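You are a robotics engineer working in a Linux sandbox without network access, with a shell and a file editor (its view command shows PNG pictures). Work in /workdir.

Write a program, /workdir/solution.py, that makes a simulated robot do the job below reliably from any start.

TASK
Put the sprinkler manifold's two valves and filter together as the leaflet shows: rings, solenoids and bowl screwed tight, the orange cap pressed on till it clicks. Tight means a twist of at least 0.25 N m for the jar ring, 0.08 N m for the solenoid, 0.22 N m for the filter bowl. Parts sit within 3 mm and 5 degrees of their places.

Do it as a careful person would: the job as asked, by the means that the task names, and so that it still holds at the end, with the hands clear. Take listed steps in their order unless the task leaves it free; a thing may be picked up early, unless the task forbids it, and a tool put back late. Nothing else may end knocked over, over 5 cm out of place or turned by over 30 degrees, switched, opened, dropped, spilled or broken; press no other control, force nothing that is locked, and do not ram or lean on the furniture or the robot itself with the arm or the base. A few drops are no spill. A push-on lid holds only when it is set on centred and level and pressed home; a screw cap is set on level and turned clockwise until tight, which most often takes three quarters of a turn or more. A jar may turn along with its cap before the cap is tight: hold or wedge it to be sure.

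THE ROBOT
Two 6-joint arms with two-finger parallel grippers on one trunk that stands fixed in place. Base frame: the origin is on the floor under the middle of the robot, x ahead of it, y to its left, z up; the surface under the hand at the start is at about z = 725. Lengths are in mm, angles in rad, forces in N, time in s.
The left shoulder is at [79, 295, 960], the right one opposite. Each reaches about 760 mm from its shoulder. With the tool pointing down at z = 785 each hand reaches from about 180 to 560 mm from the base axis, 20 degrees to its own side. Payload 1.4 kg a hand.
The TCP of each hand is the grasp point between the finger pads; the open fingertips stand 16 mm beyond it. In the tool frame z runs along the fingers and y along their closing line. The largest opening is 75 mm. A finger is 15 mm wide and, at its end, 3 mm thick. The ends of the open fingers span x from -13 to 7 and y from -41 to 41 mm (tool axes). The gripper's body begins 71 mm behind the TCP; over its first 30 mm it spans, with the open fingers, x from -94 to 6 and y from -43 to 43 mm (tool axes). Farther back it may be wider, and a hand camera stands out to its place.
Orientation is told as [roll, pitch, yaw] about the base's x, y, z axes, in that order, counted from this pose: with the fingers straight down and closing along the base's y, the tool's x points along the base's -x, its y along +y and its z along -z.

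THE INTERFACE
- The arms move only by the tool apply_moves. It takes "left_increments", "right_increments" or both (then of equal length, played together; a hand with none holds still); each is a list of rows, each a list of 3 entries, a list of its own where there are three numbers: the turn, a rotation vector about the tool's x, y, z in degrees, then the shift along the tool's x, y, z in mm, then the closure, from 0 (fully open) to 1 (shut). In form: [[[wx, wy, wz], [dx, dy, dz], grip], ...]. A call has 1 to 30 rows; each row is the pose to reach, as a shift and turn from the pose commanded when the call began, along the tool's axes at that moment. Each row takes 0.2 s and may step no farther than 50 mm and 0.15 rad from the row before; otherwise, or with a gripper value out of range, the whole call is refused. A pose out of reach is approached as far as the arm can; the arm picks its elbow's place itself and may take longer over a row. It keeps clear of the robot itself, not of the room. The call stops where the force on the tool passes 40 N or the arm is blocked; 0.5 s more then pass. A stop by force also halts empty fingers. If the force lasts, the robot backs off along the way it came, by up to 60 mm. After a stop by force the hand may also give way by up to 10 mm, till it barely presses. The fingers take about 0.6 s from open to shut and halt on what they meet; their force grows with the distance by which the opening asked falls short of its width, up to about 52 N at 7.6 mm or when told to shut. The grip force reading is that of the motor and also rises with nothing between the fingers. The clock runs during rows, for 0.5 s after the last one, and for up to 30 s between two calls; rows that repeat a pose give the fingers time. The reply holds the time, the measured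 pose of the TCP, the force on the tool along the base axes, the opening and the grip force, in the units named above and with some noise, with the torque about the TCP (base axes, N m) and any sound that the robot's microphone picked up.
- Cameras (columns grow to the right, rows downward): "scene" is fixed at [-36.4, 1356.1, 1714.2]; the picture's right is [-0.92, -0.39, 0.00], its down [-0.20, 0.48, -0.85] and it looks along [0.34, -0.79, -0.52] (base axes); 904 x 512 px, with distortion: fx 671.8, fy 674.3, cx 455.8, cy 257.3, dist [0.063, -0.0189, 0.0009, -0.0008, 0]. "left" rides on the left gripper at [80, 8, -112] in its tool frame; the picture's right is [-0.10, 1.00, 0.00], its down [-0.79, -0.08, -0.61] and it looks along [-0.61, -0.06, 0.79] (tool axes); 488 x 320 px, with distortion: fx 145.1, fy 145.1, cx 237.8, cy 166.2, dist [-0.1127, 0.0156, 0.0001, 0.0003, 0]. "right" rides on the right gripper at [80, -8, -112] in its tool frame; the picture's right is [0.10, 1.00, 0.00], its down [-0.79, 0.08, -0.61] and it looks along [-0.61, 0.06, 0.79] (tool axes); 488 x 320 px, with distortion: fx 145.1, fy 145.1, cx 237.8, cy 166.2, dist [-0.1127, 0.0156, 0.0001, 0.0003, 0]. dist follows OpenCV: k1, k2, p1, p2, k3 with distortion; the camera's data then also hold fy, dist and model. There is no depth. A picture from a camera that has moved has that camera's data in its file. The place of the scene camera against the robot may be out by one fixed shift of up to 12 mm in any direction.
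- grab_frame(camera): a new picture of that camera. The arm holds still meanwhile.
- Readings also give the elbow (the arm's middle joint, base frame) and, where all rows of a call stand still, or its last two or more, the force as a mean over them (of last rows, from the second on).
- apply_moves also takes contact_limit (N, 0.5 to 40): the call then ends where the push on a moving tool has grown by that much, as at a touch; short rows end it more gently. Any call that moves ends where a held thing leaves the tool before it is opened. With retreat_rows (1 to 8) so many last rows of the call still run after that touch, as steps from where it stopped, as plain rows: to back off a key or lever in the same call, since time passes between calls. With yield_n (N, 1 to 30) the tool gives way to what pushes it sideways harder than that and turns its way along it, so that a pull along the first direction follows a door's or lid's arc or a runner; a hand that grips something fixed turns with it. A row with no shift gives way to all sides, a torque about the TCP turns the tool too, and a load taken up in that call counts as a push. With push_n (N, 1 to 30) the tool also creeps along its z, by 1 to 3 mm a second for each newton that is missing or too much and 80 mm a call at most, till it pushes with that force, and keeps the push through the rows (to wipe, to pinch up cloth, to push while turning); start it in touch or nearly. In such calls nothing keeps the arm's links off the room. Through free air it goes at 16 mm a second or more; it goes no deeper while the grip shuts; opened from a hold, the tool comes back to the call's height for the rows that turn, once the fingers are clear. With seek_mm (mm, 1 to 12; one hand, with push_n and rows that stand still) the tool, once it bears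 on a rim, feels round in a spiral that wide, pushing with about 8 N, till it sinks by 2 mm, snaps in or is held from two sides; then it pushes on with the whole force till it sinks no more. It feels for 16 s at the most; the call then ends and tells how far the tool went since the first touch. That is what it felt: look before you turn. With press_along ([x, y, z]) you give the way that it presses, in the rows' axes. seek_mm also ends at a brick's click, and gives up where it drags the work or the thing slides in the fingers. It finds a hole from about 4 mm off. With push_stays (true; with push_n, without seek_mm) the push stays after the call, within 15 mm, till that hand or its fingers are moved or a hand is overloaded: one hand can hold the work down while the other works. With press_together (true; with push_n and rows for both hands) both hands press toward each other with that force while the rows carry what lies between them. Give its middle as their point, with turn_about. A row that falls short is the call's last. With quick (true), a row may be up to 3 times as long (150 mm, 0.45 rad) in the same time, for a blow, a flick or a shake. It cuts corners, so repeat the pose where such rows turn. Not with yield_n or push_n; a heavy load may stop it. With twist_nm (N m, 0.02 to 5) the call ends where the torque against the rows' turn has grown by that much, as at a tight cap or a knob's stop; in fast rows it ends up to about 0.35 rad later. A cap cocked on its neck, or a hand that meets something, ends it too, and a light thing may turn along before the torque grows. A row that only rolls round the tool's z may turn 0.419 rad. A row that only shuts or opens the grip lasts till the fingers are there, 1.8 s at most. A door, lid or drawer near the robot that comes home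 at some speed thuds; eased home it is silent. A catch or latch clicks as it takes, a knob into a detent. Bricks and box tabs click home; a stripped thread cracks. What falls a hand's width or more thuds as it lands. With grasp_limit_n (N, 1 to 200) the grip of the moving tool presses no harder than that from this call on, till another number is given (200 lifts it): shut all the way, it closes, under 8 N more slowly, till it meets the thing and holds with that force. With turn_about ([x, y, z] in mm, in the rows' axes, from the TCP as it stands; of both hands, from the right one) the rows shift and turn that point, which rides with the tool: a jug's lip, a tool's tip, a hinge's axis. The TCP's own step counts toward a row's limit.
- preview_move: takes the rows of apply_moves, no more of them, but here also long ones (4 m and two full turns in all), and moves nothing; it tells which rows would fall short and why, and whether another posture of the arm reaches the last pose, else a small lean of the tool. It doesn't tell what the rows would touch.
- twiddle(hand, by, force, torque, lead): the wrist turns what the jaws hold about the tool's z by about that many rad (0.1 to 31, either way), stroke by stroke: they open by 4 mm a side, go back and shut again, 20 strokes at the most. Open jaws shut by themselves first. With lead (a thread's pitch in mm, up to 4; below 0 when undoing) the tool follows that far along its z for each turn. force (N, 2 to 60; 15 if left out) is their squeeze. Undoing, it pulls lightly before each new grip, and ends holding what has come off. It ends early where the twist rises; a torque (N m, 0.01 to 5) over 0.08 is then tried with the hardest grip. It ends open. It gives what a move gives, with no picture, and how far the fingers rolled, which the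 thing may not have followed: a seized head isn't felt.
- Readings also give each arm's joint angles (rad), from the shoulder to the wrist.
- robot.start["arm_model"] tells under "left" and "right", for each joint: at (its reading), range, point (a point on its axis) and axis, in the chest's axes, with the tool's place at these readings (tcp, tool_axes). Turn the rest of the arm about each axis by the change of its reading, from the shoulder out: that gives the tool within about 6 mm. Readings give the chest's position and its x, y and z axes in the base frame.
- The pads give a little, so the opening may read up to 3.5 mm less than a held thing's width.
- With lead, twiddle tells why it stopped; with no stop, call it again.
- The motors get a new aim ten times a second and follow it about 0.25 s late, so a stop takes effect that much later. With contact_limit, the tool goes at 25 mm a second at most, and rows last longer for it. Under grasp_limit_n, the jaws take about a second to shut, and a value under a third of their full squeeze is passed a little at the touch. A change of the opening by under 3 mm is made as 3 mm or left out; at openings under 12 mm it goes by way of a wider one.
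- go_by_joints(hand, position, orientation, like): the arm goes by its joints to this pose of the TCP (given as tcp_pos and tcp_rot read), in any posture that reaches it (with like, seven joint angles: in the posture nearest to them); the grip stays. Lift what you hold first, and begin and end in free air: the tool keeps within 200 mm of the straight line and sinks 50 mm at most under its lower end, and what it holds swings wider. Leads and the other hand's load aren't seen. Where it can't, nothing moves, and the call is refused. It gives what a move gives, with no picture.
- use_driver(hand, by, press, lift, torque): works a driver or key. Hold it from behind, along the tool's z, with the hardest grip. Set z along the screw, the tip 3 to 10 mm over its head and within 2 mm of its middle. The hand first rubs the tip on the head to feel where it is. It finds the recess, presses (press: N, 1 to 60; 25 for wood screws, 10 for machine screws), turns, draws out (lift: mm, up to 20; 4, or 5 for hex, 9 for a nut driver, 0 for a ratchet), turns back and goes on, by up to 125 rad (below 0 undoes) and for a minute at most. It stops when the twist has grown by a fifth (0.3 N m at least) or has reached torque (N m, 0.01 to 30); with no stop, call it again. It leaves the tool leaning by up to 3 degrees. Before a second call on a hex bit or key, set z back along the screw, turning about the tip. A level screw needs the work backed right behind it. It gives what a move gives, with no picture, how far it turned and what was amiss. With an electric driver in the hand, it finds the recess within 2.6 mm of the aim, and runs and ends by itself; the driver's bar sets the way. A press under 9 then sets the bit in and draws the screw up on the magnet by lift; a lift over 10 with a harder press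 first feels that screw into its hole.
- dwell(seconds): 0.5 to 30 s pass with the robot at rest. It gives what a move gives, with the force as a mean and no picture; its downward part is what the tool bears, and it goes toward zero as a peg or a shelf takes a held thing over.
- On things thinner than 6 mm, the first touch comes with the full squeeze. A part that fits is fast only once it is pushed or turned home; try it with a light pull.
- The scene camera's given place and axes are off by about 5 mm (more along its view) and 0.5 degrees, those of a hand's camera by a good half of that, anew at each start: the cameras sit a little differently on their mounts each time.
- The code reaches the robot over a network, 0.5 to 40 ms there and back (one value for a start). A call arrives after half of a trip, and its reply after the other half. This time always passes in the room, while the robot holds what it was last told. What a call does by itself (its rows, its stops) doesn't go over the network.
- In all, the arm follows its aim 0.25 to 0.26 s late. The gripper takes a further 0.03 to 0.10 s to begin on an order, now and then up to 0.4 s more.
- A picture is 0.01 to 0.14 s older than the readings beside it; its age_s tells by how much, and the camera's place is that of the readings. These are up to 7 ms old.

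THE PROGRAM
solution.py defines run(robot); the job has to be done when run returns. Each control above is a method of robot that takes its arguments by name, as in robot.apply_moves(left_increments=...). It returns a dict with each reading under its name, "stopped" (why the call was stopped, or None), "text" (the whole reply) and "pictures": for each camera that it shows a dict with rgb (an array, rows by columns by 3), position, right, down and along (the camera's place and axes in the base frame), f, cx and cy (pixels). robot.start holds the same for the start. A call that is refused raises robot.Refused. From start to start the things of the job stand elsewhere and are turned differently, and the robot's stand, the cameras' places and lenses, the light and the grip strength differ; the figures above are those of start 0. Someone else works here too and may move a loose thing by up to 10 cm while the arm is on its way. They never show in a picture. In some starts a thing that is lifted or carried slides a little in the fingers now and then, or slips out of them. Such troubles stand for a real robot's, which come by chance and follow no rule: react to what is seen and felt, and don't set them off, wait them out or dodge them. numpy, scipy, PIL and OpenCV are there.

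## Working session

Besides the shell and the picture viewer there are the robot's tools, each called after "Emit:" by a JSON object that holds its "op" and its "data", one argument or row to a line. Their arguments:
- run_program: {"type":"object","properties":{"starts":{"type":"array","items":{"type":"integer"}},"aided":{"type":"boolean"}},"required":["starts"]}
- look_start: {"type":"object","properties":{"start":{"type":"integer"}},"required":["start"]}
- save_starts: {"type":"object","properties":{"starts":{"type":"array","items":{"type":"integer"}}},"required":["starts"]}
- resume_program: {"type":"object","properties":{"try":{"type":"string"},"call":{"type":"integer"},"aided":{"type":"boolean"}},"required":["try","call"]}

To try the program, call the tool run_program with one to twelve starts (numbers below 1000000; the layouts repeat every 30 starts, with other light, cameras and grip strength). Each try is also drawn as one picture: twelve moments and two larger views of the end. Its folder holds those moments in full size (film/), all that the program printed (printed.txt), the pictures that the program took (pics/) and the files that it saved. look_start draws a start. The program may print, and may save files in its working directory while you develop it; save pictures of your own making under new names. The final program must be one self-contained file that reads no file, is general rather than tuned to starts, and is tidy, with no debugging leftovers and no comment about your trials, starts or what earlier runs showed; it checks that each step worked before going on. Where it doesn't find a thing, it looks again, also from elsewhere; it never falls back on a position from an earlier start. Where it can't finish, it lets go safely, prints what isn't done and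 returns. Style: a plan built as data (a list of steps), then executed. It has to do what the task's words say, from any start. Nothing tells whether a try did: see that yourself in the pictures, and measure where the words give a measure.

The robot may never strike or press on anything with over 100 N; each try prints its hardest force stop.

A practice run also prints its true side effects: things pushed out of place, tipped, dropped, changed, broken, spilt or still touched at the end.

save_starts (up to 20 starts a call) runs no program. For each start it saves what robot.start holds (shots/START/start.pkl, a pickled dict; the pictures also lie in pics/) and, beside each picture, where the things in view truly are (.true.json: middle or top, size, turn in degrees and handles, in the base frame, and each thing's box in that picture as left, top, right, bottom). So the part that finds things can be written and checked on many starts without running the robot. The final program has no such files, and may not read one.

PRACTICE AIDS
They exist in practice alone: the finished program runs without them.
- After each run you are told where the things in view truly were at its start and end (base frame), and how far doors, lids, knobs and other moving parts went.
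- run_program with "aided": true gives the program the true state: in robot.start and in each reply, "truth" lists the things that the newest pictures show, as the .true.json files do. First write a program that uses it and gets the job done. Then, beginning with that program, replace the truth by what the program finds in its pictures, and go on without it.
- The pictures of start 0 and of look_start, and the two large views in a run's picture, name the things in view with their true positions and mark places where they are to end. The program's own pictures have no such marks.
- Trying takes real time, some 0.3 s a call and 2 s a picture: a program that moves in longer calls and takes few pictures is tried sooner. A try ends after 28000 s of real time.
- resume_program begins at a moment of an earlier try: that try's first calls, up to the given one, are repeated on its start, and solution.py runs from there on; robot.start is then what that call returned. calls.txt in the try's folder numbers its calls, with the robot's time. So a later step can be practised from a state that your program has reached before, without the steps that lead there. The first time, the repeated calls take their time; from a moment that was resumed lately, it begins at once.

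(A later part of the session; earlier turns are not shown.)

```bash
cd /workdir; ls; wc -l src/*; cat src/a_geometry.py src/e_arm.py
```

```text
dev
pics
runs
shots
solution.py
src
start0
tmp
   118 src/a_geometry.py
   145 src/b_shapes.py
   133 src/c_model.py
   156 src/d_vision.py
   301 src/e_arm.py
   304 src/f_bench.py
   280 src/g_finding.py
   254 src/h_plan.py
   159 src/i_skills.py
   314 src/j_fitting.py
   173 src/k_job.py
  2337 total
"""Put the sprinkler manifold together: two valves and a filter, in the order of the leaflet.

The board and the manifold are the landmarks: every hand picture is fitted to their model, which
calibrates the soft arms as they work. All parts are bodies of revolution. Each is found in the
pictures, stood up or passed to the other hand by way of the bench where need be, set in its
place, screwed or pressed home, and looked at again.

Lengths are in mm and angles in rad; poses are 4 x 4 matrices in the frame of the bench.
"""
from contextlib import suppress
from dataclasses import dataclass, field, replace
from functools import cache
from itertools import islice, product

import cv2
import numpy as np
from scipy.ndimage import minimum_filter1d
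from scipy.spatial import KDTree
from scipy.spatial.transform import Rotation


class Trouble(Exception):
    """A step has gone wrong; it may be tried again."""


class Missing(Trouble):
    """A part is nowhere to be seen."""


class Slipped(Trouble):
    """A part has left the fingers."""


# ---------------------------------------------------------------- geometry

X, Y, Z = EYE = np.eye(3)
DEG = np.pi / 180


def norm(v):
    return np.sqrt(np.einsum("...i,...i", v, v))


def unit(v):
    return v / (norm(v)[..., None] + 1e-12)


def grid(*axes):
    """All combinations of the values, one array for each axis."""
    return [a.ravel() for a in np.meshgrid(*axes, indexing="ij")]


def turn(axis, angle):
    """Rotation matrices about one unit axis."""
    k, angle = np.cross(EYE, axis), np.asarray(angle)[..., None, None]
    return EYE + np.sin(angle) * k + (1 - np.cos(angle)) * (k @ k)


def rotvec(rotation):
    return Rotation.from_matrix(rotation).as_rotvec()


def frame(rotation=EYE, place=(0, 0, 0)):
    pose = np.zeros(np.broadcast_shapes(np.shape(rotation)[:-2], np.shape(place)[:-1]) + (4, 4))
    pose[..., :3, :3], pose[..., :3, 3], pose[..., 3, 3] = rotation, place, 1
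    return pose


def shift(x=0, y=0, z=0):
    return frame(EYE, np.stack(np.broadcast_arrays(x, y, z), -1))


def moved(pose, offset):
    return frame(pose[..., :3, :3], pose[..., :3, 3] + offset)


def inverse(pose):
    back = np.swapaxes(pose[..., :3, :3], -1, -2)
    return frame(back, -(back @ pose[..., :3, 3:])[..., 0])


def carry(pose, points):
    """Points given in a frame, in the frame's parent; many poses take a list of points each."""
    place = pose[:3, 3] if pose.ndim == 2 else pose[..., None, :3, 3]
    return np.asarray(points, float) @ np.swapaxes(pose[..., :3, :3], -1, -2) + place


def twist(x, centre=np.zeros(3)):
    """The motion that turns by x[:3] about the centre and shifts by x[3:]."""
    rotation = Rotation.from_rotvec(x[..., :3]).as_matrix()
    return frame(rotation, centre - rotation @ centre + x[..., 3:])


def untwist(motion, centre):
    return np.r_[rotvec(motion[:3, :3]), carry(motion, centre) - centre]


def along(axis, place=(0, 0, 0)):
    """Frames whose z is the axis."""
    heading = np.arctan2(axis[..., 1], axis[..., 0])
    return frame(turn(Z, heading) @ turn(Y, np.arccos(np.clip(axis[..., 2], -1, 1))), place)


def angle_between(a, b):
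    return np.arccos(np.clip((a * b).sum(-1), -1, 1))


def spread(turns, shifts, axes=EYE):
    """The covariance of a twist, from its deviations about and along some axes."""
    sigma = np.r_[np.broadcast_to(turns, 3), np.broadcast_to(shifts, 3)]
    root = np.kron(np.eye(2), axes) * sigma
    return root @ root.T


def between(a, b, count):
    """Evenly spaced poses after a, up to b."""
    share = np.arange(1, count + 1)[:, None] / count
    return twist(share * untwist(b @ inverse(a), a[:3, 3]), a[:3, 3]) @ a
# ---------------------------------------------------------------- the arms

SIDES = {"left": 1, "right": -1}
FINGERS_DOWN = np.diag([-1., 1, -1])
# Each joint: where it sits on the link before, its axis and its angle at a reading of zero.
LINKS = [((0, 0, 0), Z, 0), ((20, 0, 0), Y, 0), ((0, 0, 264), Y, -np.pi / 2),
         ((245, 0, 60), Y, -np.pi / 2), ((0, 0, -74), X, 0), ((0, 0, 0), Z, 0)]
FLANGE = frame(FINGERS_DOWN, (-44, 0, -166.3))
MASSES = [(1, (0, 0, 132), 1.4), (2, (120, 0, 50), 1.), (3, (20, 0, -50), .45),
          (4, (0, 0, -30), .4), (5, (-5, 0, -80), .7)]
LOWEST = np.array([-2.5, -1.535, .55, -1.535, -1.535, -2.059])
HIGHEST = np.array([2.5, 2.059, 3.054, 1.535, 1.535, 2.059])
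STIFFNESS = np.array([500, 350, 500, 25, 12, 30])      # N m/rad
FULL_OPENING = 75
# A finger along the tool's z: (z, its edge toward -x, its thickness). Its other edge is at x = 6.5.
FINGER = np.array([(-58, -75, 22.6), (-48, -65, 22.6), (-32, -48.5, 15.1), (-12, -30, 6.5),
                   (2, -16.5, 3.9), (16, -6, 2)])
# The fingers' and the motor's outline as the hand's camera sees it: (x, y from the pad, z).
FINGER_OUTLINE = [[(-52.7, 2.5, -36.2), (-34.1, 1.2, -16.2), (-17.8, -.1, .8), (-5.3, -.4, 12.8)],
                  [(7, 1.8, 13.3), (6.9, 3.9, 1.8), (6.7, 6.5, -12.2), (6.5, 15.1, -32.2),
                   (6.5, 22.6, -50.2), (7.9, 22.6, -62.2)]]
MOTOR_OUTLINE = [(-43.4, 28.9, -97.2), (-39.9, 27.9, -132.2)]
FINGER_SHAPES = [Box((-75, 7), (0, 24 * s), (-60, 15), BLACK, slopes=[((-.72, 0, .69), 15.5), ((0, .95 * s, .3), 7)])
                 for s in (1, -1)]
PALM = [(Box((-94, 8), (-48, 48), (-90, -58), BLACK), frame()),
        (Lathe([(0, -270, BLACK), (31, -270), (31, -84), (0, -84)]), shift(-44)),
        (Box((0, 106), (-24, 24), (-160, -118), BLACK), frame())]


def link_frames(angles, shoulder):
    """The frames of the six links and of the tool."""
    frames = [shoulder]
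    for i, (place, axis, zero) in enumerate(LINKS):
        frames.append(frames[-1] @ frame(turn(axis, angles[..., i] + zero), place))
    return frames[1:] + [frames[-1] @ FLANGE]


def joint_angles(tool, shoulder):
    """The angles that put the tool at a pose; NaN out of reach."""
    wrist = inverse(shoulder) @ tool @ inverse(FLANGE)
    x, y, z = np.moveaxis(wrist[..., :3, 3], -1, 0)
    swing = np.arctan2(y, x)
    rest = turn(Z, -swing) @ wrist[..., :3, :3]
    pitch = np.arctan2(rest[..., 0, 2], rest[..., 2, 2])
    out, up = np.hypot(x, y) - 20 + 74 * np.sin(pitch), z + 74 * np.cos(pitch)
    upper, lower = 264, np.hypot(245, 60)
    cosine = (out ** 2 + up ** 2 - upper ** 2 - lower ** 2) / (2 * upper * lower)
    bend = np.where(abs(cosine) < 1, np.arccos(np.clip(cosine, -1, 1)), np.nan)
    lift = np.arctan2(out, up) - np.arctan2(lower * np.sin(bend), upper + lower * cosine)
    elbow = bend + np.arctan2(60, 245)
    return np.stack([swing, lift, elbow, (pitch - lift - elbow + 2 * np.pi) % (2 * np.pi) - np.pi,
                     np.arcsin(np.clip(-rest[..., 1, 2], -1, 1)),
                     np.arctan2(rest[..., 1, 0], rest[..., 1, 1])], -1)


def gravity_torques(angles):
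    frames = link_frames(np.nan_to_num(angles), frame())
    torques = np.zeros(np.shape(angles))
    for link, place, mass in MASSES:
        centre = (frames[link] @ np.r_[place, 1])[..., :3]
        for j in range(1, link + 1):
            lever, axis = centre - frames[j][..., :3, 3], frames[j][..., :3, :3] @ LINKS[j][1]
            torques[..., j] += 9.81e-3 * mass * (lever[..., 0] * axis[..., 1] - lever[..., 1] * axis[..., 0])
    return torques


def slack(angles):
    """The least distance of the joints from their limits; -1 out of reach."""
    return np.nan_to_num(np.minimum(angles - LOWEST, HIGHEST - angles).min(-1), nan=-1)


def tool_pose(place, heading=0., tilt=0.):
    """The fingers point down, then are tilted up toward the heading."""
    return frame(turn(Z, heading) @ turn(Y, -np.asarray(tilt)) @ FINGERS_DOWN, place)


def finger_balls(opening):
    """Balls (x, y, z, radius) that stand for the two fingers."""
    balls = []
    for z in (14.8, 10, 4, -3, -11, -20, -30, -41, -52):
        edge, thick = (np.interp(z, FINGER[:, 0], FINGER[:, i]) for i in (1, 2))
        radius = min(thick / 2, 4)
        count = int((6.5 - edge) / (radius + 5)) + 2
        for x, y in product(np.linspace(edge + radius, 6.5 - radius, count), {radius, thick - radius}):
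            balls += [(x, s * (opening / 2 + y), z, radius) for s in (1, -1)]
    return np.array(balls)


def hand_balls(opening):
    """Balls for the fingers, the palm, the motor, the camera and its bracket."""
    palm = np.stack(grid(np.linspace(-86, -2, 7), np.linspace(-40, 40, 6), (-76, -95), [9]), 1)
    motor = np.stack(grid([-44], [0], (-115, -140, -166), [36]), 1)
    camera = np.stack(grid((76, 88, 100), (-18, -6, 6, 18), (-110, -122, -134), [6]), 1)
    bracket = np.stack(grid((0, 20, 40, 60), [0], [-135], [17]), 1)
    return np.vstack([finger_balls(opening), palm, motor, camera, bracket])


class Calibration:
    """Where a hand's camera truly is, given the joints' readings: a Kalman filter over the errors
    of the shoulder's place, of the joints' zeros, their sag and their play, and of the camera's seat."""
    BASE, ZERO, SAG, PLAY, SEAT = (slice(i, i + 6) for i in range(0, 30, 6))

    def __init__(self, shoulder, mount):
        self.shoulder, self.mount = shoulder, mount
        self.sigma = np.r_[[.8 * DEG] * 3, 18, 18, 5, [1.7 * DEG] * 6, np.array([.01, .3, .3, .6, .6, .6]) * DEG,
                           np.array([.07, .08, .1, .2, .2, .15]) * DEG, [.4 * DEG] * 3, 2, 2, 3.5]
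        self.state, self.covariance = np.zeros(30), np.diag(self.sigma ** 2)

    def ends(self, state):
        return self.shoulder @ twist(state[..., self.BASE]), twist(state[..., self.SEAT]) @ self.mount

    def bent(self, angles, state):
        angles = angles + state[..., self.ZERO] + state[..., self.PLAY]
        return angles + state[..., self.SAG] * gravity_torques(angles)

    def camera(self, angles, state=None):
        state = self.state if state is None else state
        shoulder, seat = self.ends(state)
        return link_frames(self.bent(angles, state), shoulder)[-1] @ seat

    def angles(self, camera):
        """The readings at which the camera is at a pose."""
        shoulder, seat = self.ends(self.state)
        true = joint_angles(camera @ inverse(seat), shoulder)
        return true - self.state[self.ZERO] - self.state[self.PLAY] - self.state[self.SAG] * gravity_torques(true)

    def travel(self, change):
        """What was known of the joints' play fades as they move."""
        kept = np.ones(30)
        kept[self.PLAY] = np.exp(-abs(change) / .05 - norm(change) / .5)
        self.state *= kept
        self.covariance = self.covariance * np.outer(kept, kept) + np.diag((1 - kept ** 2) * self.sigma ** 2)

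    def loosen(self, play):
        """The board may have slid on the table."""
        self.covariance[self.BASE, self.BASE] += spread((0, 0, play / 600), (play, play, 0))

    def slopes(self, angles):
        """How the camera twists about its own place with each error."""
        here, steps = self.camera(angles), self.sigma * 1e-3
        there = self.camera(angles, self.state + np.diag(steps))
        return np.c_[rotvec(there[:, :3, :3] @ here[:3, :3].T), there[:, :3, 3] - here[:3, 3]].T / steps

    def doubt(self, angles):
        slopes = self.slopes(angles)
        return slopes @ self.covariance @ slopes.T

    def learn(self, angles, camera, noise):
        before = self.state
        for _ in range(3):
            here, slopes = self.camera(angles), self.slopes(angles)
            gain = self.covariance @ slopes.T @ np.linalg.inv(slopes @ self.covariance @ slopes.T + noise)
            miss = untwist(camera @ inverse(here), here[:3, 3]) + slopes @ (self.state - before)
            self.state = before + gain @ miss
        covariance = self.covariance - gain @ slopes @ self.covariance
        self.covariance = (covariance + covariance.T) / 2


class Arm:
    """One arm, moved in true poses of its tool."""

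    def __init__(self, robot, hand):
        self.robot, self.hand, self.side = robot, hand, SIDES[hand]
        self.shoulder = shift(*np.add(robot.start["chest position"], (60, 300 * self.side, 0)))
        self.reply = robot.start
        self.command = self.reading
        self.readings = joint_angles(self.reading, self.shoulder)
        self.mount = inverse(self.reading) @ View(robot.start["pictures"][hand]).pose
        self.calibration = Calibration(self.shoulder, self.mount)
        self.closure, self.adrift = 0., True
        self.part = self.width = None   # what is held, and the opening with which
        self.hold = self.taken = None   # the held part's pose in the tool's frame, as seen and as gripped

    def __getitem__(self, name):
        return self.reply[f"{self.hand}_{name}"]

    @property
    def reading(self):
        return frame(Rotation.from_euler("xyz", self["tcp_rot"]).as_matrix() @ FINGERS_DOWN, self["tcp_pos"])

    @property
    def pose(self):
        return self.tool_at(self.readings)

    @property
    def aim(self):
        return self.tool_at(joint_angles(self.command, self.shoulder))

    def tool_at(self, angles):
        return self.calibration.camera(angles) @ inverse(self.mount)

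    def angles_for(self, tool):
        return self.calibration.angles(tool @ self.mount)

    def bodies(self, tool):
        half = self["opening"] / 2
        return placed(tool, PALM + [(shape, shift(y=s * half)) for shape, s in zip(FINGER_SHAPES, (1, -1))])

    def link_balls(self, angles):
        """Centres of balls of about 40 mm radius along the arm, from the elbow to the wrist."""
        frames = link_frames(angles, self.shoulder)
        return np.concatenate([carry(frames[2], [(x, 0, 55) for x in range(0, 250, 49)]),
                               carry(frames[3], [(20, 0, -40), (40, 0, -74)])], -2)

    def take_in(self, reply):
        self.reply = reply
        angles = joint_angles(self.reading, self.shoulder)
        self.calibration.travel(angles - self.readings)
        self.readings = angles

    def go_by_joints(self, command):
        """The only move that sets the commanded pose outright."""
        orientation = Rotation.from_matrix(command[:3, :3] @ FINGERS_DOWN).as_euler("xyz")
        self.take_in(self.robot.go_by_joints(hand=self.hand, position=command[:3, 3].tolist(),
                                             orientation=orientation.tolist()))
        self.command, self.adrift = command, False

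    def play(self, commands, **options):
        """Run through poses as the robot reads them; tell whether the arm got to the end."""
        for first in range(0, len(commands), 30):
            steps = inverse(self.command) @ commands[first:first + 30]
            rows = [[(rotvec(s[:3, :3]) / DEG).tolist(), s[:3, 3].tolist(), self.closure] for s in steps]
            self.take_in(self.robot.apply_moves(**{self.hand + "_increments": rows}, **options))
            stopped = self.reply["stopped"] or ""
            stopped and note("stopped", self.hand, stopped)  #dbg
            self.command = self.reading if stopped else commands[first + len(steps) - 1]
            if self.part and (self["opening"] < self.width / 3 or "left the tool" in stopped):
                part, self.part = self.part, None
                part.pose = self.pose @ self.hold
                raise Slipped(f"the {part.kind.name} slipped out of the fingers")
            if stopped:
                return False
        return True

    def follow(self, path, pace=30, **options):
        """Run along a list of joint readings, at most pace mm a row, starting and ending gently."""
        pace = np.repeat(np.broadcast_to(pace, len(path)), 12)
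        path = np.vstack([joint_angles(self.command, self.shoulder), path])
        if slack(path[1:]).min() < -.03 or np.isnan(path).any():
            raise Trouble("a move is out of reach")
        share = np.linspace(0, len(path) - 1, len(pace) + 1)
        path = np.stack([np.interp(share, np.arange(len(path)), a) for a in path.T], 1)
        poses = link_frames(path, self.shoulder)[-1]
        turns = norm(rotvec(poses[1:, :3, :3] @ np.swapaxes(poses[:-1, :3, :3], 1, 2)))
        rows = np.r_[0, np.cumsum(np.maximum(norm(np.diff(poses[:, :3, 3], axis=0)) / pace, turns / .11) + 1e-6)]
        speeds = np.ones(int(rows[-1]) + 2)
        speeds[[0, -1]] = .5
        marks = np.cumsum(speeds) / speeds.sum() * rows[-1]
        angles = np.stack([np.interp(marks, rows, a) for a in path.T], 1)
        return self.play(link_frames(angles, self.shoulder)[-1], **options)

    def through(self, tools, **options):
        """Run through true poses, one a row unless they are far apart."""
        angles = self.angles_for(np.asarray(tools))
        if slack(angles).min() < -.03:
            raise Trouble("a move is out of reach")
        commands = [self.command]
        for command in link_frames(angles, self.shoulder)[-1]:
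            step = untwist(command @ inverse(commands[-1]), commands[-1][:3, 3])
            commands.extend(between(commands[-1], command, int(max(norm(step[:3]) / .145, norm(step[3:]) / 40)) + 1))
        return self.play(np.array(commands[1:]), **options)

    def straight(self, tool, pace=10, **options):
        start = self.aim
        count = int(norm(tool[:3, 3] - start[:3, 3]) / 10) + 2
        return self.follow(self.angles_for(between(start, tool, count)), pace, **options)

    def give(self, angles, point, force):
        """How far the soft joints give when the hand pushes on a point with a force."""
        frames = link_frames(angles, self.shoulder)
        torques = [f[:3, :3] @ link[1] @ np.cross(point - f[:3, 3], force) for f, link in zip(frames, LINKS)]
        return np.array(torques) / 1000 / STIFFNESS

    def set_opening(self, opening):
        self.closure = float(np.clip(1 - opening / FULL_OPENING, 0, 1))
        self.play(np.array([self.command]))

    def squeeze(self, force, down_to=0):
        self.closure = 1 - down_to / FULL_OPENING
        self.play(np.array([self.command] * 2), grasp_limit_n=force)

    def find_fingers(self, views):
        """Measure the camera's place on the hand by the outline of the open fingers."""
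        lines = [np.add(line, (0, FULL_OPENING / 2, 0)) for line in FINGER_OUTLINE] + [np.array(MOTOR_OUTLINE)]
        share = np.linspace(.12, .88, 7)[:, None]
        sides = [(a * [1, s, 1], b * [1, s, 1])[::s] for line in lines for a, b in zip(line, line[1:]) for s in (1, -1)]
        points = np.vstack([a + share * (b - a) for a, b in sides])
        directions = np.repeat([unit(b - a) for a, b in sides], len(share), 0)
        colours = np.repeat([[(28, 28, 28)], [(110, 110, 100)]], len(points), 1).astype(float)
        motion = frame()
        for reach in (8, 5, 3):
            found = [Edges(v, carry(v.pose @ inverse(self.mount) @ motion, points),
                           directions @ (v.pose @ inverse(self.mount))[:3, :3].T,
                           np.full(len(points), 3.), reach, colours) for v in views]
            slopes = np.vstack([e.slopes(e.view.eye) @ np.kron(np.eye(2), e.view.pose[:3, :3]) for e in found])
            in_camera = inverse(self.mount) @ motion @ self.mount
            x, _, share_found = fit_edges(found, slopes, untwist(inverse(in_camera), np.zeros(3)),
                                          spread(.3 * DEG, 2.5) * len(views) ** -1, reach)
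            motion = self.mount @ twist(x) @ in_camera @ inverse(self.mount)
        note("fingers", self.hand, untwist(motion, np.zeros(3)) * ([57] * 3 + [1] * 3), share_found)  #dbg
        self.mount = inverse(motion) @ self.mount
```

```bash
cd /workdir; cat src/f_bench.py
```

```text
# ---------------------------------------------------------------- the bench: looking and getting about

LINK = Lathe([(0, -40, MIRROR), (42, -40), (42, 40), (0, 40)])
UNSEEN = [(Box((-300, 230), (-360, 360), (-12, 95)), frame())]
CAMERA_NOISE = spread(.03 * DEG, .12)


def find_board(pictures):
    """The board's rough pose: a wooden oblong with a dark middle, on green, in the fixed camera."""
    view, cell = View(pictures["scene"]), 4
    xs, ys = np.arange(100, 1100, cell), np.arange(-800, 700, cell)
    pixels = view.project(np.stack(grid(xs, ys, [BOARD_TOP]), 1))
    red, green, blue = np.log(view.sample(pixels) + 10).T
    warmth = np.clip(2 * red - green - blue, -.2, .8) * view.shows(pixels)
    top = np.dstack([warmth.reshape(len(xs), -1), .5 * np.clip(green, 3.8, 4.8).reshape(len(xs), -1)])
    best = (-np.inf, None)
    for heading in np.arange(-24, 25, 3) * DEG:
        x, y, _ = (np.stack(grid(np.arange(-65, 66), np.arange(-100, 101), [0]), 1) * cell @ turn(Z, heading)).T
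        wood = (abs(x) < BOARD_HALF[0]) & (abs(y) < BOARD_HALF[1])
        dark = (abs(x - 35) < 48) & (abs(y) < 122)
        rim = (abs(x + 15) < BOARD_HALF[0] + 15) & (abs(y) < BOARD_HALF[1] + 20) & ~wood
        wood &= ~dark
        pattern = np.stack([wood / wood.sum() - .6 * rim / rim.sum() - .4 * dark / dark.sum(),
                            .4 * wood / wood.sum() - .4 * dark / dark.sum()], 1).reshape(131, 201, 2)
        score = cv2.matchTemplate(top.astype(np.float32), pattern.astype(np.float32), cv2.TM_CCORR)
        i, j = np.unravel_index(score.argmax(), score.shape)
        if score[i, j] > best[0]:
            best = score[i, j], frame(turn(Z, heading), (xs[i + 65], ys[j + 100], BOARD_TOP))
    return best[1]


def likeness(seen, expected):
    ratio = np.log((seen + 12) / (expected + 12))
    light = ratio.mean(-1, keepdims=True)
    return np.exp(-.5 * ((light[..., 0] / .45) ** 2 + (norm(ratio - light) / .18) ** 2))


def search(score, mean, covariance, rounds, draws, random):
    """The cross-entropy method: draw, keep the best and draw again around them."""
    for _ in range(rounds):
        tries = np.vstack([mean, random.multivariate_normal(mean, covariance, draws, method="eigh")])
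        scores = score(tries)
        best = tries[np.argsort(-scores)[:draws // 8]]
        mean, covariance = best[:draws // 16].mean(0), .2 * covariance + .9 * np.cov(best.T)
    return best[0], scores.max()


@cache
def part_balls(kind):
    """Balls along the rims and flanks of a part."""
    balls = []
    for radius, _, low, high in kind.shape.drums:
        z, a = grid(np.linspace(low + 1, high - 1, int((high - low) / 14) + 2),
                    np.linspace(0, 2 * np.pi, int(radius / 2) + 4, endpoint=False))
        balls.append(np.c_[(radius - 1) * np.cos(a), (radius - 1) * np.sin(a), z, 1 + 0 * z])
    return np.vstack(balls)


class Bench:
    """What is known of the board, the manifold, the parts and the two arms."""

    def __init__(self, robot):
        self.robot = robot
        self.arms = [Arm(robot, hand) for hand in SIDES]
        self.board = find_board(robot.start["pictures"])
        self.manifold, self.manifold_doubt = self.board, spread(0, 0)
        self.parts, self.surveyed = [], False
        self.loosen(.6)
        self.random = np.random.default_rng(0)

    def other(self, arm):
        return self.arms[arm is self.arms[0]]

    def missing(self, kind):
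        return kind.count - sum(part.kind is kind for part in self.parts)

    def loosen(self, play):
        """The manifold may have shifted between its cleats, and the board on the table."""
        self.manifold_doubt = self.manifold_doubt + spread((1e-5, 1e-5, play / 150), (play, play, 1e-3))
        for arm in self.arms:
            arm.calibration.loosen(play)

    def fixture(self, *skipped):
        """The board, the manifold and the parts that are fitted to it."""
        return (placed(self.board, BOARD) + placed(self.manifold, MANIFOLD)
                + [p.body for p in self.parts if p.port and p not in skipped])

    def scenery(self, *skipped):
        """The table and the loose parts."""
        skipped += tuple(arm.part for arm in self.arms)
        return placed(self.board, TABLE) + [p.body for p in self.parts if not p.port and p not in skipped]

    def all_but(self, *skipped):
        return self.fixture(*skipped) + self.scenery(*skipped)

    def arm_bodies(self, arm):
        return arm.bodies(arm.pose) + [(LINK, shift(*p)) for p in arm.link_balls(arm.readings)]

    def obstacles(self, *skipped):
        return self.all_but(*skipped) + placed(self.board, SURROUNDINGS + ([] if self.surveyed else UNSEEN))

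    def on_floor(self, points):
        """The places on the board or the table below some points."""
        local = carry(inverse(self.board), points)
        local[..., 2] = np.where((abs(local[..., :2]) < BOARD_HALF).all(-1), 0, -BOARD_THICK)
        return carry(self.board, local)

    def on_top(self, points):
        """The places where things would land if they fell at some points."""
        eye = self.board[:3, 3] + 1e5 * Z
        rays = unit(points - eye)
        return eye + rays * cast(placed(self.board, TABLE) + self.fixture(), eye, rays)[0][:, None]

    # ---- looking

    def look(self, arm):
        """Take a picture with a hand's camera, and find the camera's pose by the fixture."""
        view = View(self.robot.grab_frame(camera=arm.hand)["pictures"][arm.hand])
        expected = view.pose = arm.calibration.camera(arm.readings)
        doubt = arm.calibration.doubt(arm.readings) + CAMERA_NOISE
        others = self.scenery() + [(a.part.body[0], a.pose @ a.hold) for a in self.arms if a.part]
        view.hands = arm.bodies(arm.pose) + self.arm_bodies(self.other(arm))
        view.balance(self.fixture() + others)
        fits = []
        for more, wanted in ((0, .33), (4, .25), (15, 0)):
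            fits.append((*self.fit_camera(arm, view, expected, doubt + spread(more * DEG / 5, more), others), more))
            if max(fit[0] for fit in fits) > wanted:
                break
        share, pose, manifold_motion, before, after, more = max(fits, key=lambda fit: fit[0] - fit[-1] / 300)
        view.trusted = share > .25
        view.pose = pose if view.trusted else expected
        if view.trusted:
            for each in self.arms:
                each.calibration.loosen(more * (share > fits[0][0] + .1))
            # What the picture alone says is what the fit has gained over the prediction.
            stiffness = np.linalg.inv(before[:6, :6])
            noise = np.linalg.inv(np.linalg.inv(after[:6, :6]) - .9999 * stiffness)
            step = untwist(pose @ inverse(expected), expected[:3, 3])
            seen = twist(step + noise @ stiffness @ step, expected[:3, 3]) @ expected
            arm.calibration.learn(arm.readings, seen, noise + CAMERA_NOISE)
            self.shift_manifold(manifold_motion, after[6:, 6:])
        view.hands[:len(PALM) + 2] = arm.bodies(view.pose @ inverse(arm.mount))
        seen_by(self, arm, view, locals())  #dbg
        return view

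    def fit_camera(self, arm, view, expected, doubt, others):
        """Fit the camera and the manifold together: the share of the outline that was found, the
        camera's pose, the manifold's motion, and the doubt about both before and after."""
        view.pose, middle = expected, self.manifold[:3, 3]
        before = np.block([[doubt, np.zeros((6, 6))], [np.zeros((6, 6)), self.manifold_doubt]])
        blur = view.focal[0] * np.sqrt(np.trace(doubt[:3, :3]) + np.trace(doubt[3:, 3:]) / 200 ** 2)
        if blur > 6:
            self.place_roughly(view, doubt, others)
        for reach in (8, 5, 3) if blur > 4 else (5, 3):
            view.hands[:len(PALM) + 2] = arm.bodies(view.pose @ inverse(arm.mount))
            edges = find_edges(view, self.fixture(), others, reach)
            if edges is None:
                return 0, expected, frame(), before, before
            slopes = np.c_[-edges.slopes(view.eye), edges.slopes(middle) * (edges.owners >= len(BOARD))[:, None]]
            prior = np.r_[untwist(expected @ inverse(view.pose), view.eye), np.zeros(6)]
            x, information, share = fit_edges([edges], slopes, prior, before * 3, reach)
            view.pose = twist(x[:6], view.eye) @ view.pose
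        return share, view.pose, twist(x[6:], middle), before, np.linalg.inv(information / 3 + np.linalg.inv(before))

    def shift_manifold(self, motion, doubt):
        self.manifold, self.manifold_doubt = motion @ self.manifold, doubt
        for part in self.parts:
            if part.port:
                part.pose = motion @ part.pose

    def place_roughly(self, view, doubt, others):
        """Bring the camera near its pose by the colours of the board, the manifold and the table."""
        pixels = view.pixels(6)
        rays = view.rays(pixels)
        depth, colours, _ = cast(self.fixture() + others, view.eye, rays)
        free = cast(view.hands, view.eye, rays)[2] < 0
        mask = np.zeros(view.image.shape[:2], np.float32)
        mask[tuple(pixels[free].astype(int).T[::-1])] = 1
        mask = cv2.dilate(mask, np.ones((6, 6)))
        points = view.eye + rays * np.minimum(depth, 1e4)[:, None]
        near = (abs(carry(inverse(self.board), points) + [40, 0, 0]) < [185, 350, 100]).all(1)
        keep = self.random.permutation(np.flatnonzero(free & near & np.isfinite(colours[:, 0])))[:900]
        soft, stiffness = cv2.GaussianBlur(view.image, None, 1.5), np.linalg.inv(doubt)

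        def score(xs):
            pixels = view.project(carry(inverse(twist(xs, view.eye)), points[keep]))
            shown = view.sample(pixels, mask) * view.shows(pixels)
            return (((likeness(view.sample(pixels, soft), colours[keep]) - .5) * shown).sum(1)
                    - .5 * ((xs @ stiffness) * xs).sum(1))
        if len(keep):
            view.pose = twist(search(score, np.zeros(6), doubt * 1.5, 9, 240, self.random)[0], view.eye) @ view.pose

    # ---- getting about

    def room(self, arm, angles, obstacles, opening=None):
        """The least gap between the arm, with what it holds, and the obstacles, for each set of angles."""
        balls = hand_balls(arm["opening"] if opening is None else opening)
        if arm.part:
            load = part_balls(arm.part.kind)
            balls = np.vstack([balls, np.c_[carry(arm.hold, load[:, :3]), load[:, 3]]])
        links = arm.link_balls(angles)
        points = np.concatenate([carry(arm.tool_at(angles), balls[:, :3]), links], 1)
        radii = np.r_[balls[:, 3], np.full(links.shape[1], 40)]
        return np.minimum(gaps(obstacles, points, radii).min(1),
                          gaps(self.arm_bodies(self.other(arm)), points[:, ::5], radii[::5] + 30).min(1))

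    def detours(self, arm, ends):
        """Corners of ways between two poses: first straight over the bench at some height, then at random."""
        outward = unit((ends[:, :3, 3] - arm.shoulder[:3, 3]) * [1, 1, 0])
        start, stop = angles = arm.angles_for(ends)
        for inward, level in product((.25, -.1), (0, 50, 80, 110, 140, 175, 210)):
            rise = np.maximum(BOARD_TOP + level - ends[:, 2, 3], 0)[:, None] * (level > 0)
            yield start, *arm.angles_for(moved(ends, rise * (Z - inward * outward))), stop
        high = np.c_[angles[:, :1], np.tile(arm.angles_for(self.rest_pose(arm))[1:], (2, 1))]
        for _ in range(80):
            lifted = arm.angles_for(moved(ends, self.random.normal((0, 0, 20), 12, (2, 3))))
            lifted = np.where(slack(lifted)[:, None] > .02, lifted, angles)
            far = lifted + self.random.uniform(.1, 1, (2, 1)) * (high - lifted) + self.random.normal(0, .08, (2, 6))
            yield start, lifted[0], *far, lifted[1], stop

    def route(self, arm, tool):
        """Joint readings that lead to a pose, over whatever stands between, and the room at each."""
        ends, obstacles = np.array([arm.aim, tool]), self.obstacles()
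        wanted = np.minimum(self.room(arm, arm.angles_for(ends), obstacles) - 1.5, 14)
        best = (-np.inf, None)
        for number, corners in enumerate(map(np.array, self.detours(arm, ends))):
            if best[0] >= -number / 7:
                break
            if slack(corners[1:-1]).min() < min(.02, slack(corners[[0, -1]]).min()) or np.isnan(corners).any():
                continue
            path = np.vstack([np.linspace(a, b, int(norm(b - a) / .035) + 2)[1:] for a, b in zip(corners, corners[1:])])
            away = norm(arm.tool_at(path)[:, None, :3, 3] - ends[:, :3, 3])
            room = self.room(arm, path, obstacles)
            spare = (room - np.minimum((wanted + .15 * away).min(1), 14)).min()
            if spare > best[0] and room.min() > min(wanted.min(), 4):
                best = spare, (path, room)
        number > 7 and note("route", number, best[0], wanted)  #dbg
        if best[1] is None:
            raise Trouble("no clear way for the arm")
        return best[1]

    def travel(self, arm, tool):
        if arm.adrift:
            arm.go_by_joints(arm.command)
        path, room = self.route(arm, tool)
        if not arm.follow(path, np.clip(1.3 * minimum_filter1d(room, 5), 7, 28 if arm.part else 39)):
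            raise Trouble("the arm was stopped on its way")
        arm.adrift = norm(arm.command[:3, 3] - arm.reading[:3, 3]) > 5

    def rest_pose(self, arm):
        return tool_pose(arm.shoulder[:3, 3] + (240, 110 * arm.side, -20), 25 * DEG * arm.side)

    def park(self, arm):
        if norm(arm.pose[:3, 3] - self.rest_pose(arm)[:3, 3]) > 40:
            self.travel(arm, self.rest_pose(arm))

    def viewpoints(self, arm, target, distance=150, elevation=55 * DEG, aside=0.):
        """Tool poses that show a point, with their costs, the nearest to the wish first."""
        offset = target - arm.shoulder[:3, 3]
        swing, tilt, below, far = grid(np.arange(-60, 61, 15) * DEG, np.arange(-20, 51, 10) * DEG,
                                       np.array([4, 12, 22]) * DEG, distance * np.array([1, 1.2, 1.45, 1.75, 2.1]))
        heading = np.arctan2(offset[1], offset[0]) + swing
        tools = tool_pose(np.zeros(3), heading, tilt)
        sight = tool_pose(np.zeros(3), heading, tilt + below)[:, :3, 2]
        tools[:, :3, 3] = target - far[:, None] * sight - (tools @ arm.mount)[:, :3, 3]
        angles = arm.angles_for(tools)
        cost = (3 * np.log(far / distance) + 2 * abs(np.pi / 2 - tilt - below - elevation)
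                + abs(swing - aside) + abs(below - 12 * DEG))
        order = [i for i in np.argsort(cost) if slack(angles[i]) > .1]
        obstacles = self.obstacles()
        for first in range(0, len(order), 25):
            some = np.array(order[first:first + 25])
            for i in some[self.room(arm, angles[some], obstacles) > 18]:
                yield cost[i], tools[i]

    def look_at(self, arm, target, **wish):
        for _, tool in self.viewpoints(arm, target, **wish):
            self.travel(arm, tool)
            return self.look(arm)
        raise Trouble("no place to look from")

    def look_closely(self, target):
        """Two pictures of a place, from different sides."""
        arm = self.arms[int(carry(inverse(self.board), target)[1] < 10)]
        self.park(self.other(arm))
        first = np.sign(target[1] - (arm.pose @ arm.mount)[1, 3]) * 35 * DEG
        return [self.look_at(arm, target, distance=125, elevation=50 * DEG, aside=aside) for aside in (first, -first)]

    def survey(self):
        """Pictures of the whole working area. The first survey also calibrates the hands; later
        ones look from other places."""
        stations = np.array([(-60, 60, 0), (-130, 20, -30), (40, 130, 25), (-170, 160, 25), (-110, 270, -20),
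                             (60, 280, -30), (50, 260, 30)])
        views = []
        for arm in self.arms:
            self.park(self.other(arm))
            own = []
            for x, y, aside in stations + self.surveyed * self.random.uniform(-1, 1, stations.shape) * (40, 30, 20):
                target = carry(self.board, (x, y * arm.side, 0))
                own.append(self.look_at(arm, target, distance=220, aside=aside * DEG * arm.side))
            if not self.surveyed:
                arm.find_fingers(own[:4])
            views += [view for view in own if view.trusted]
        return views
```

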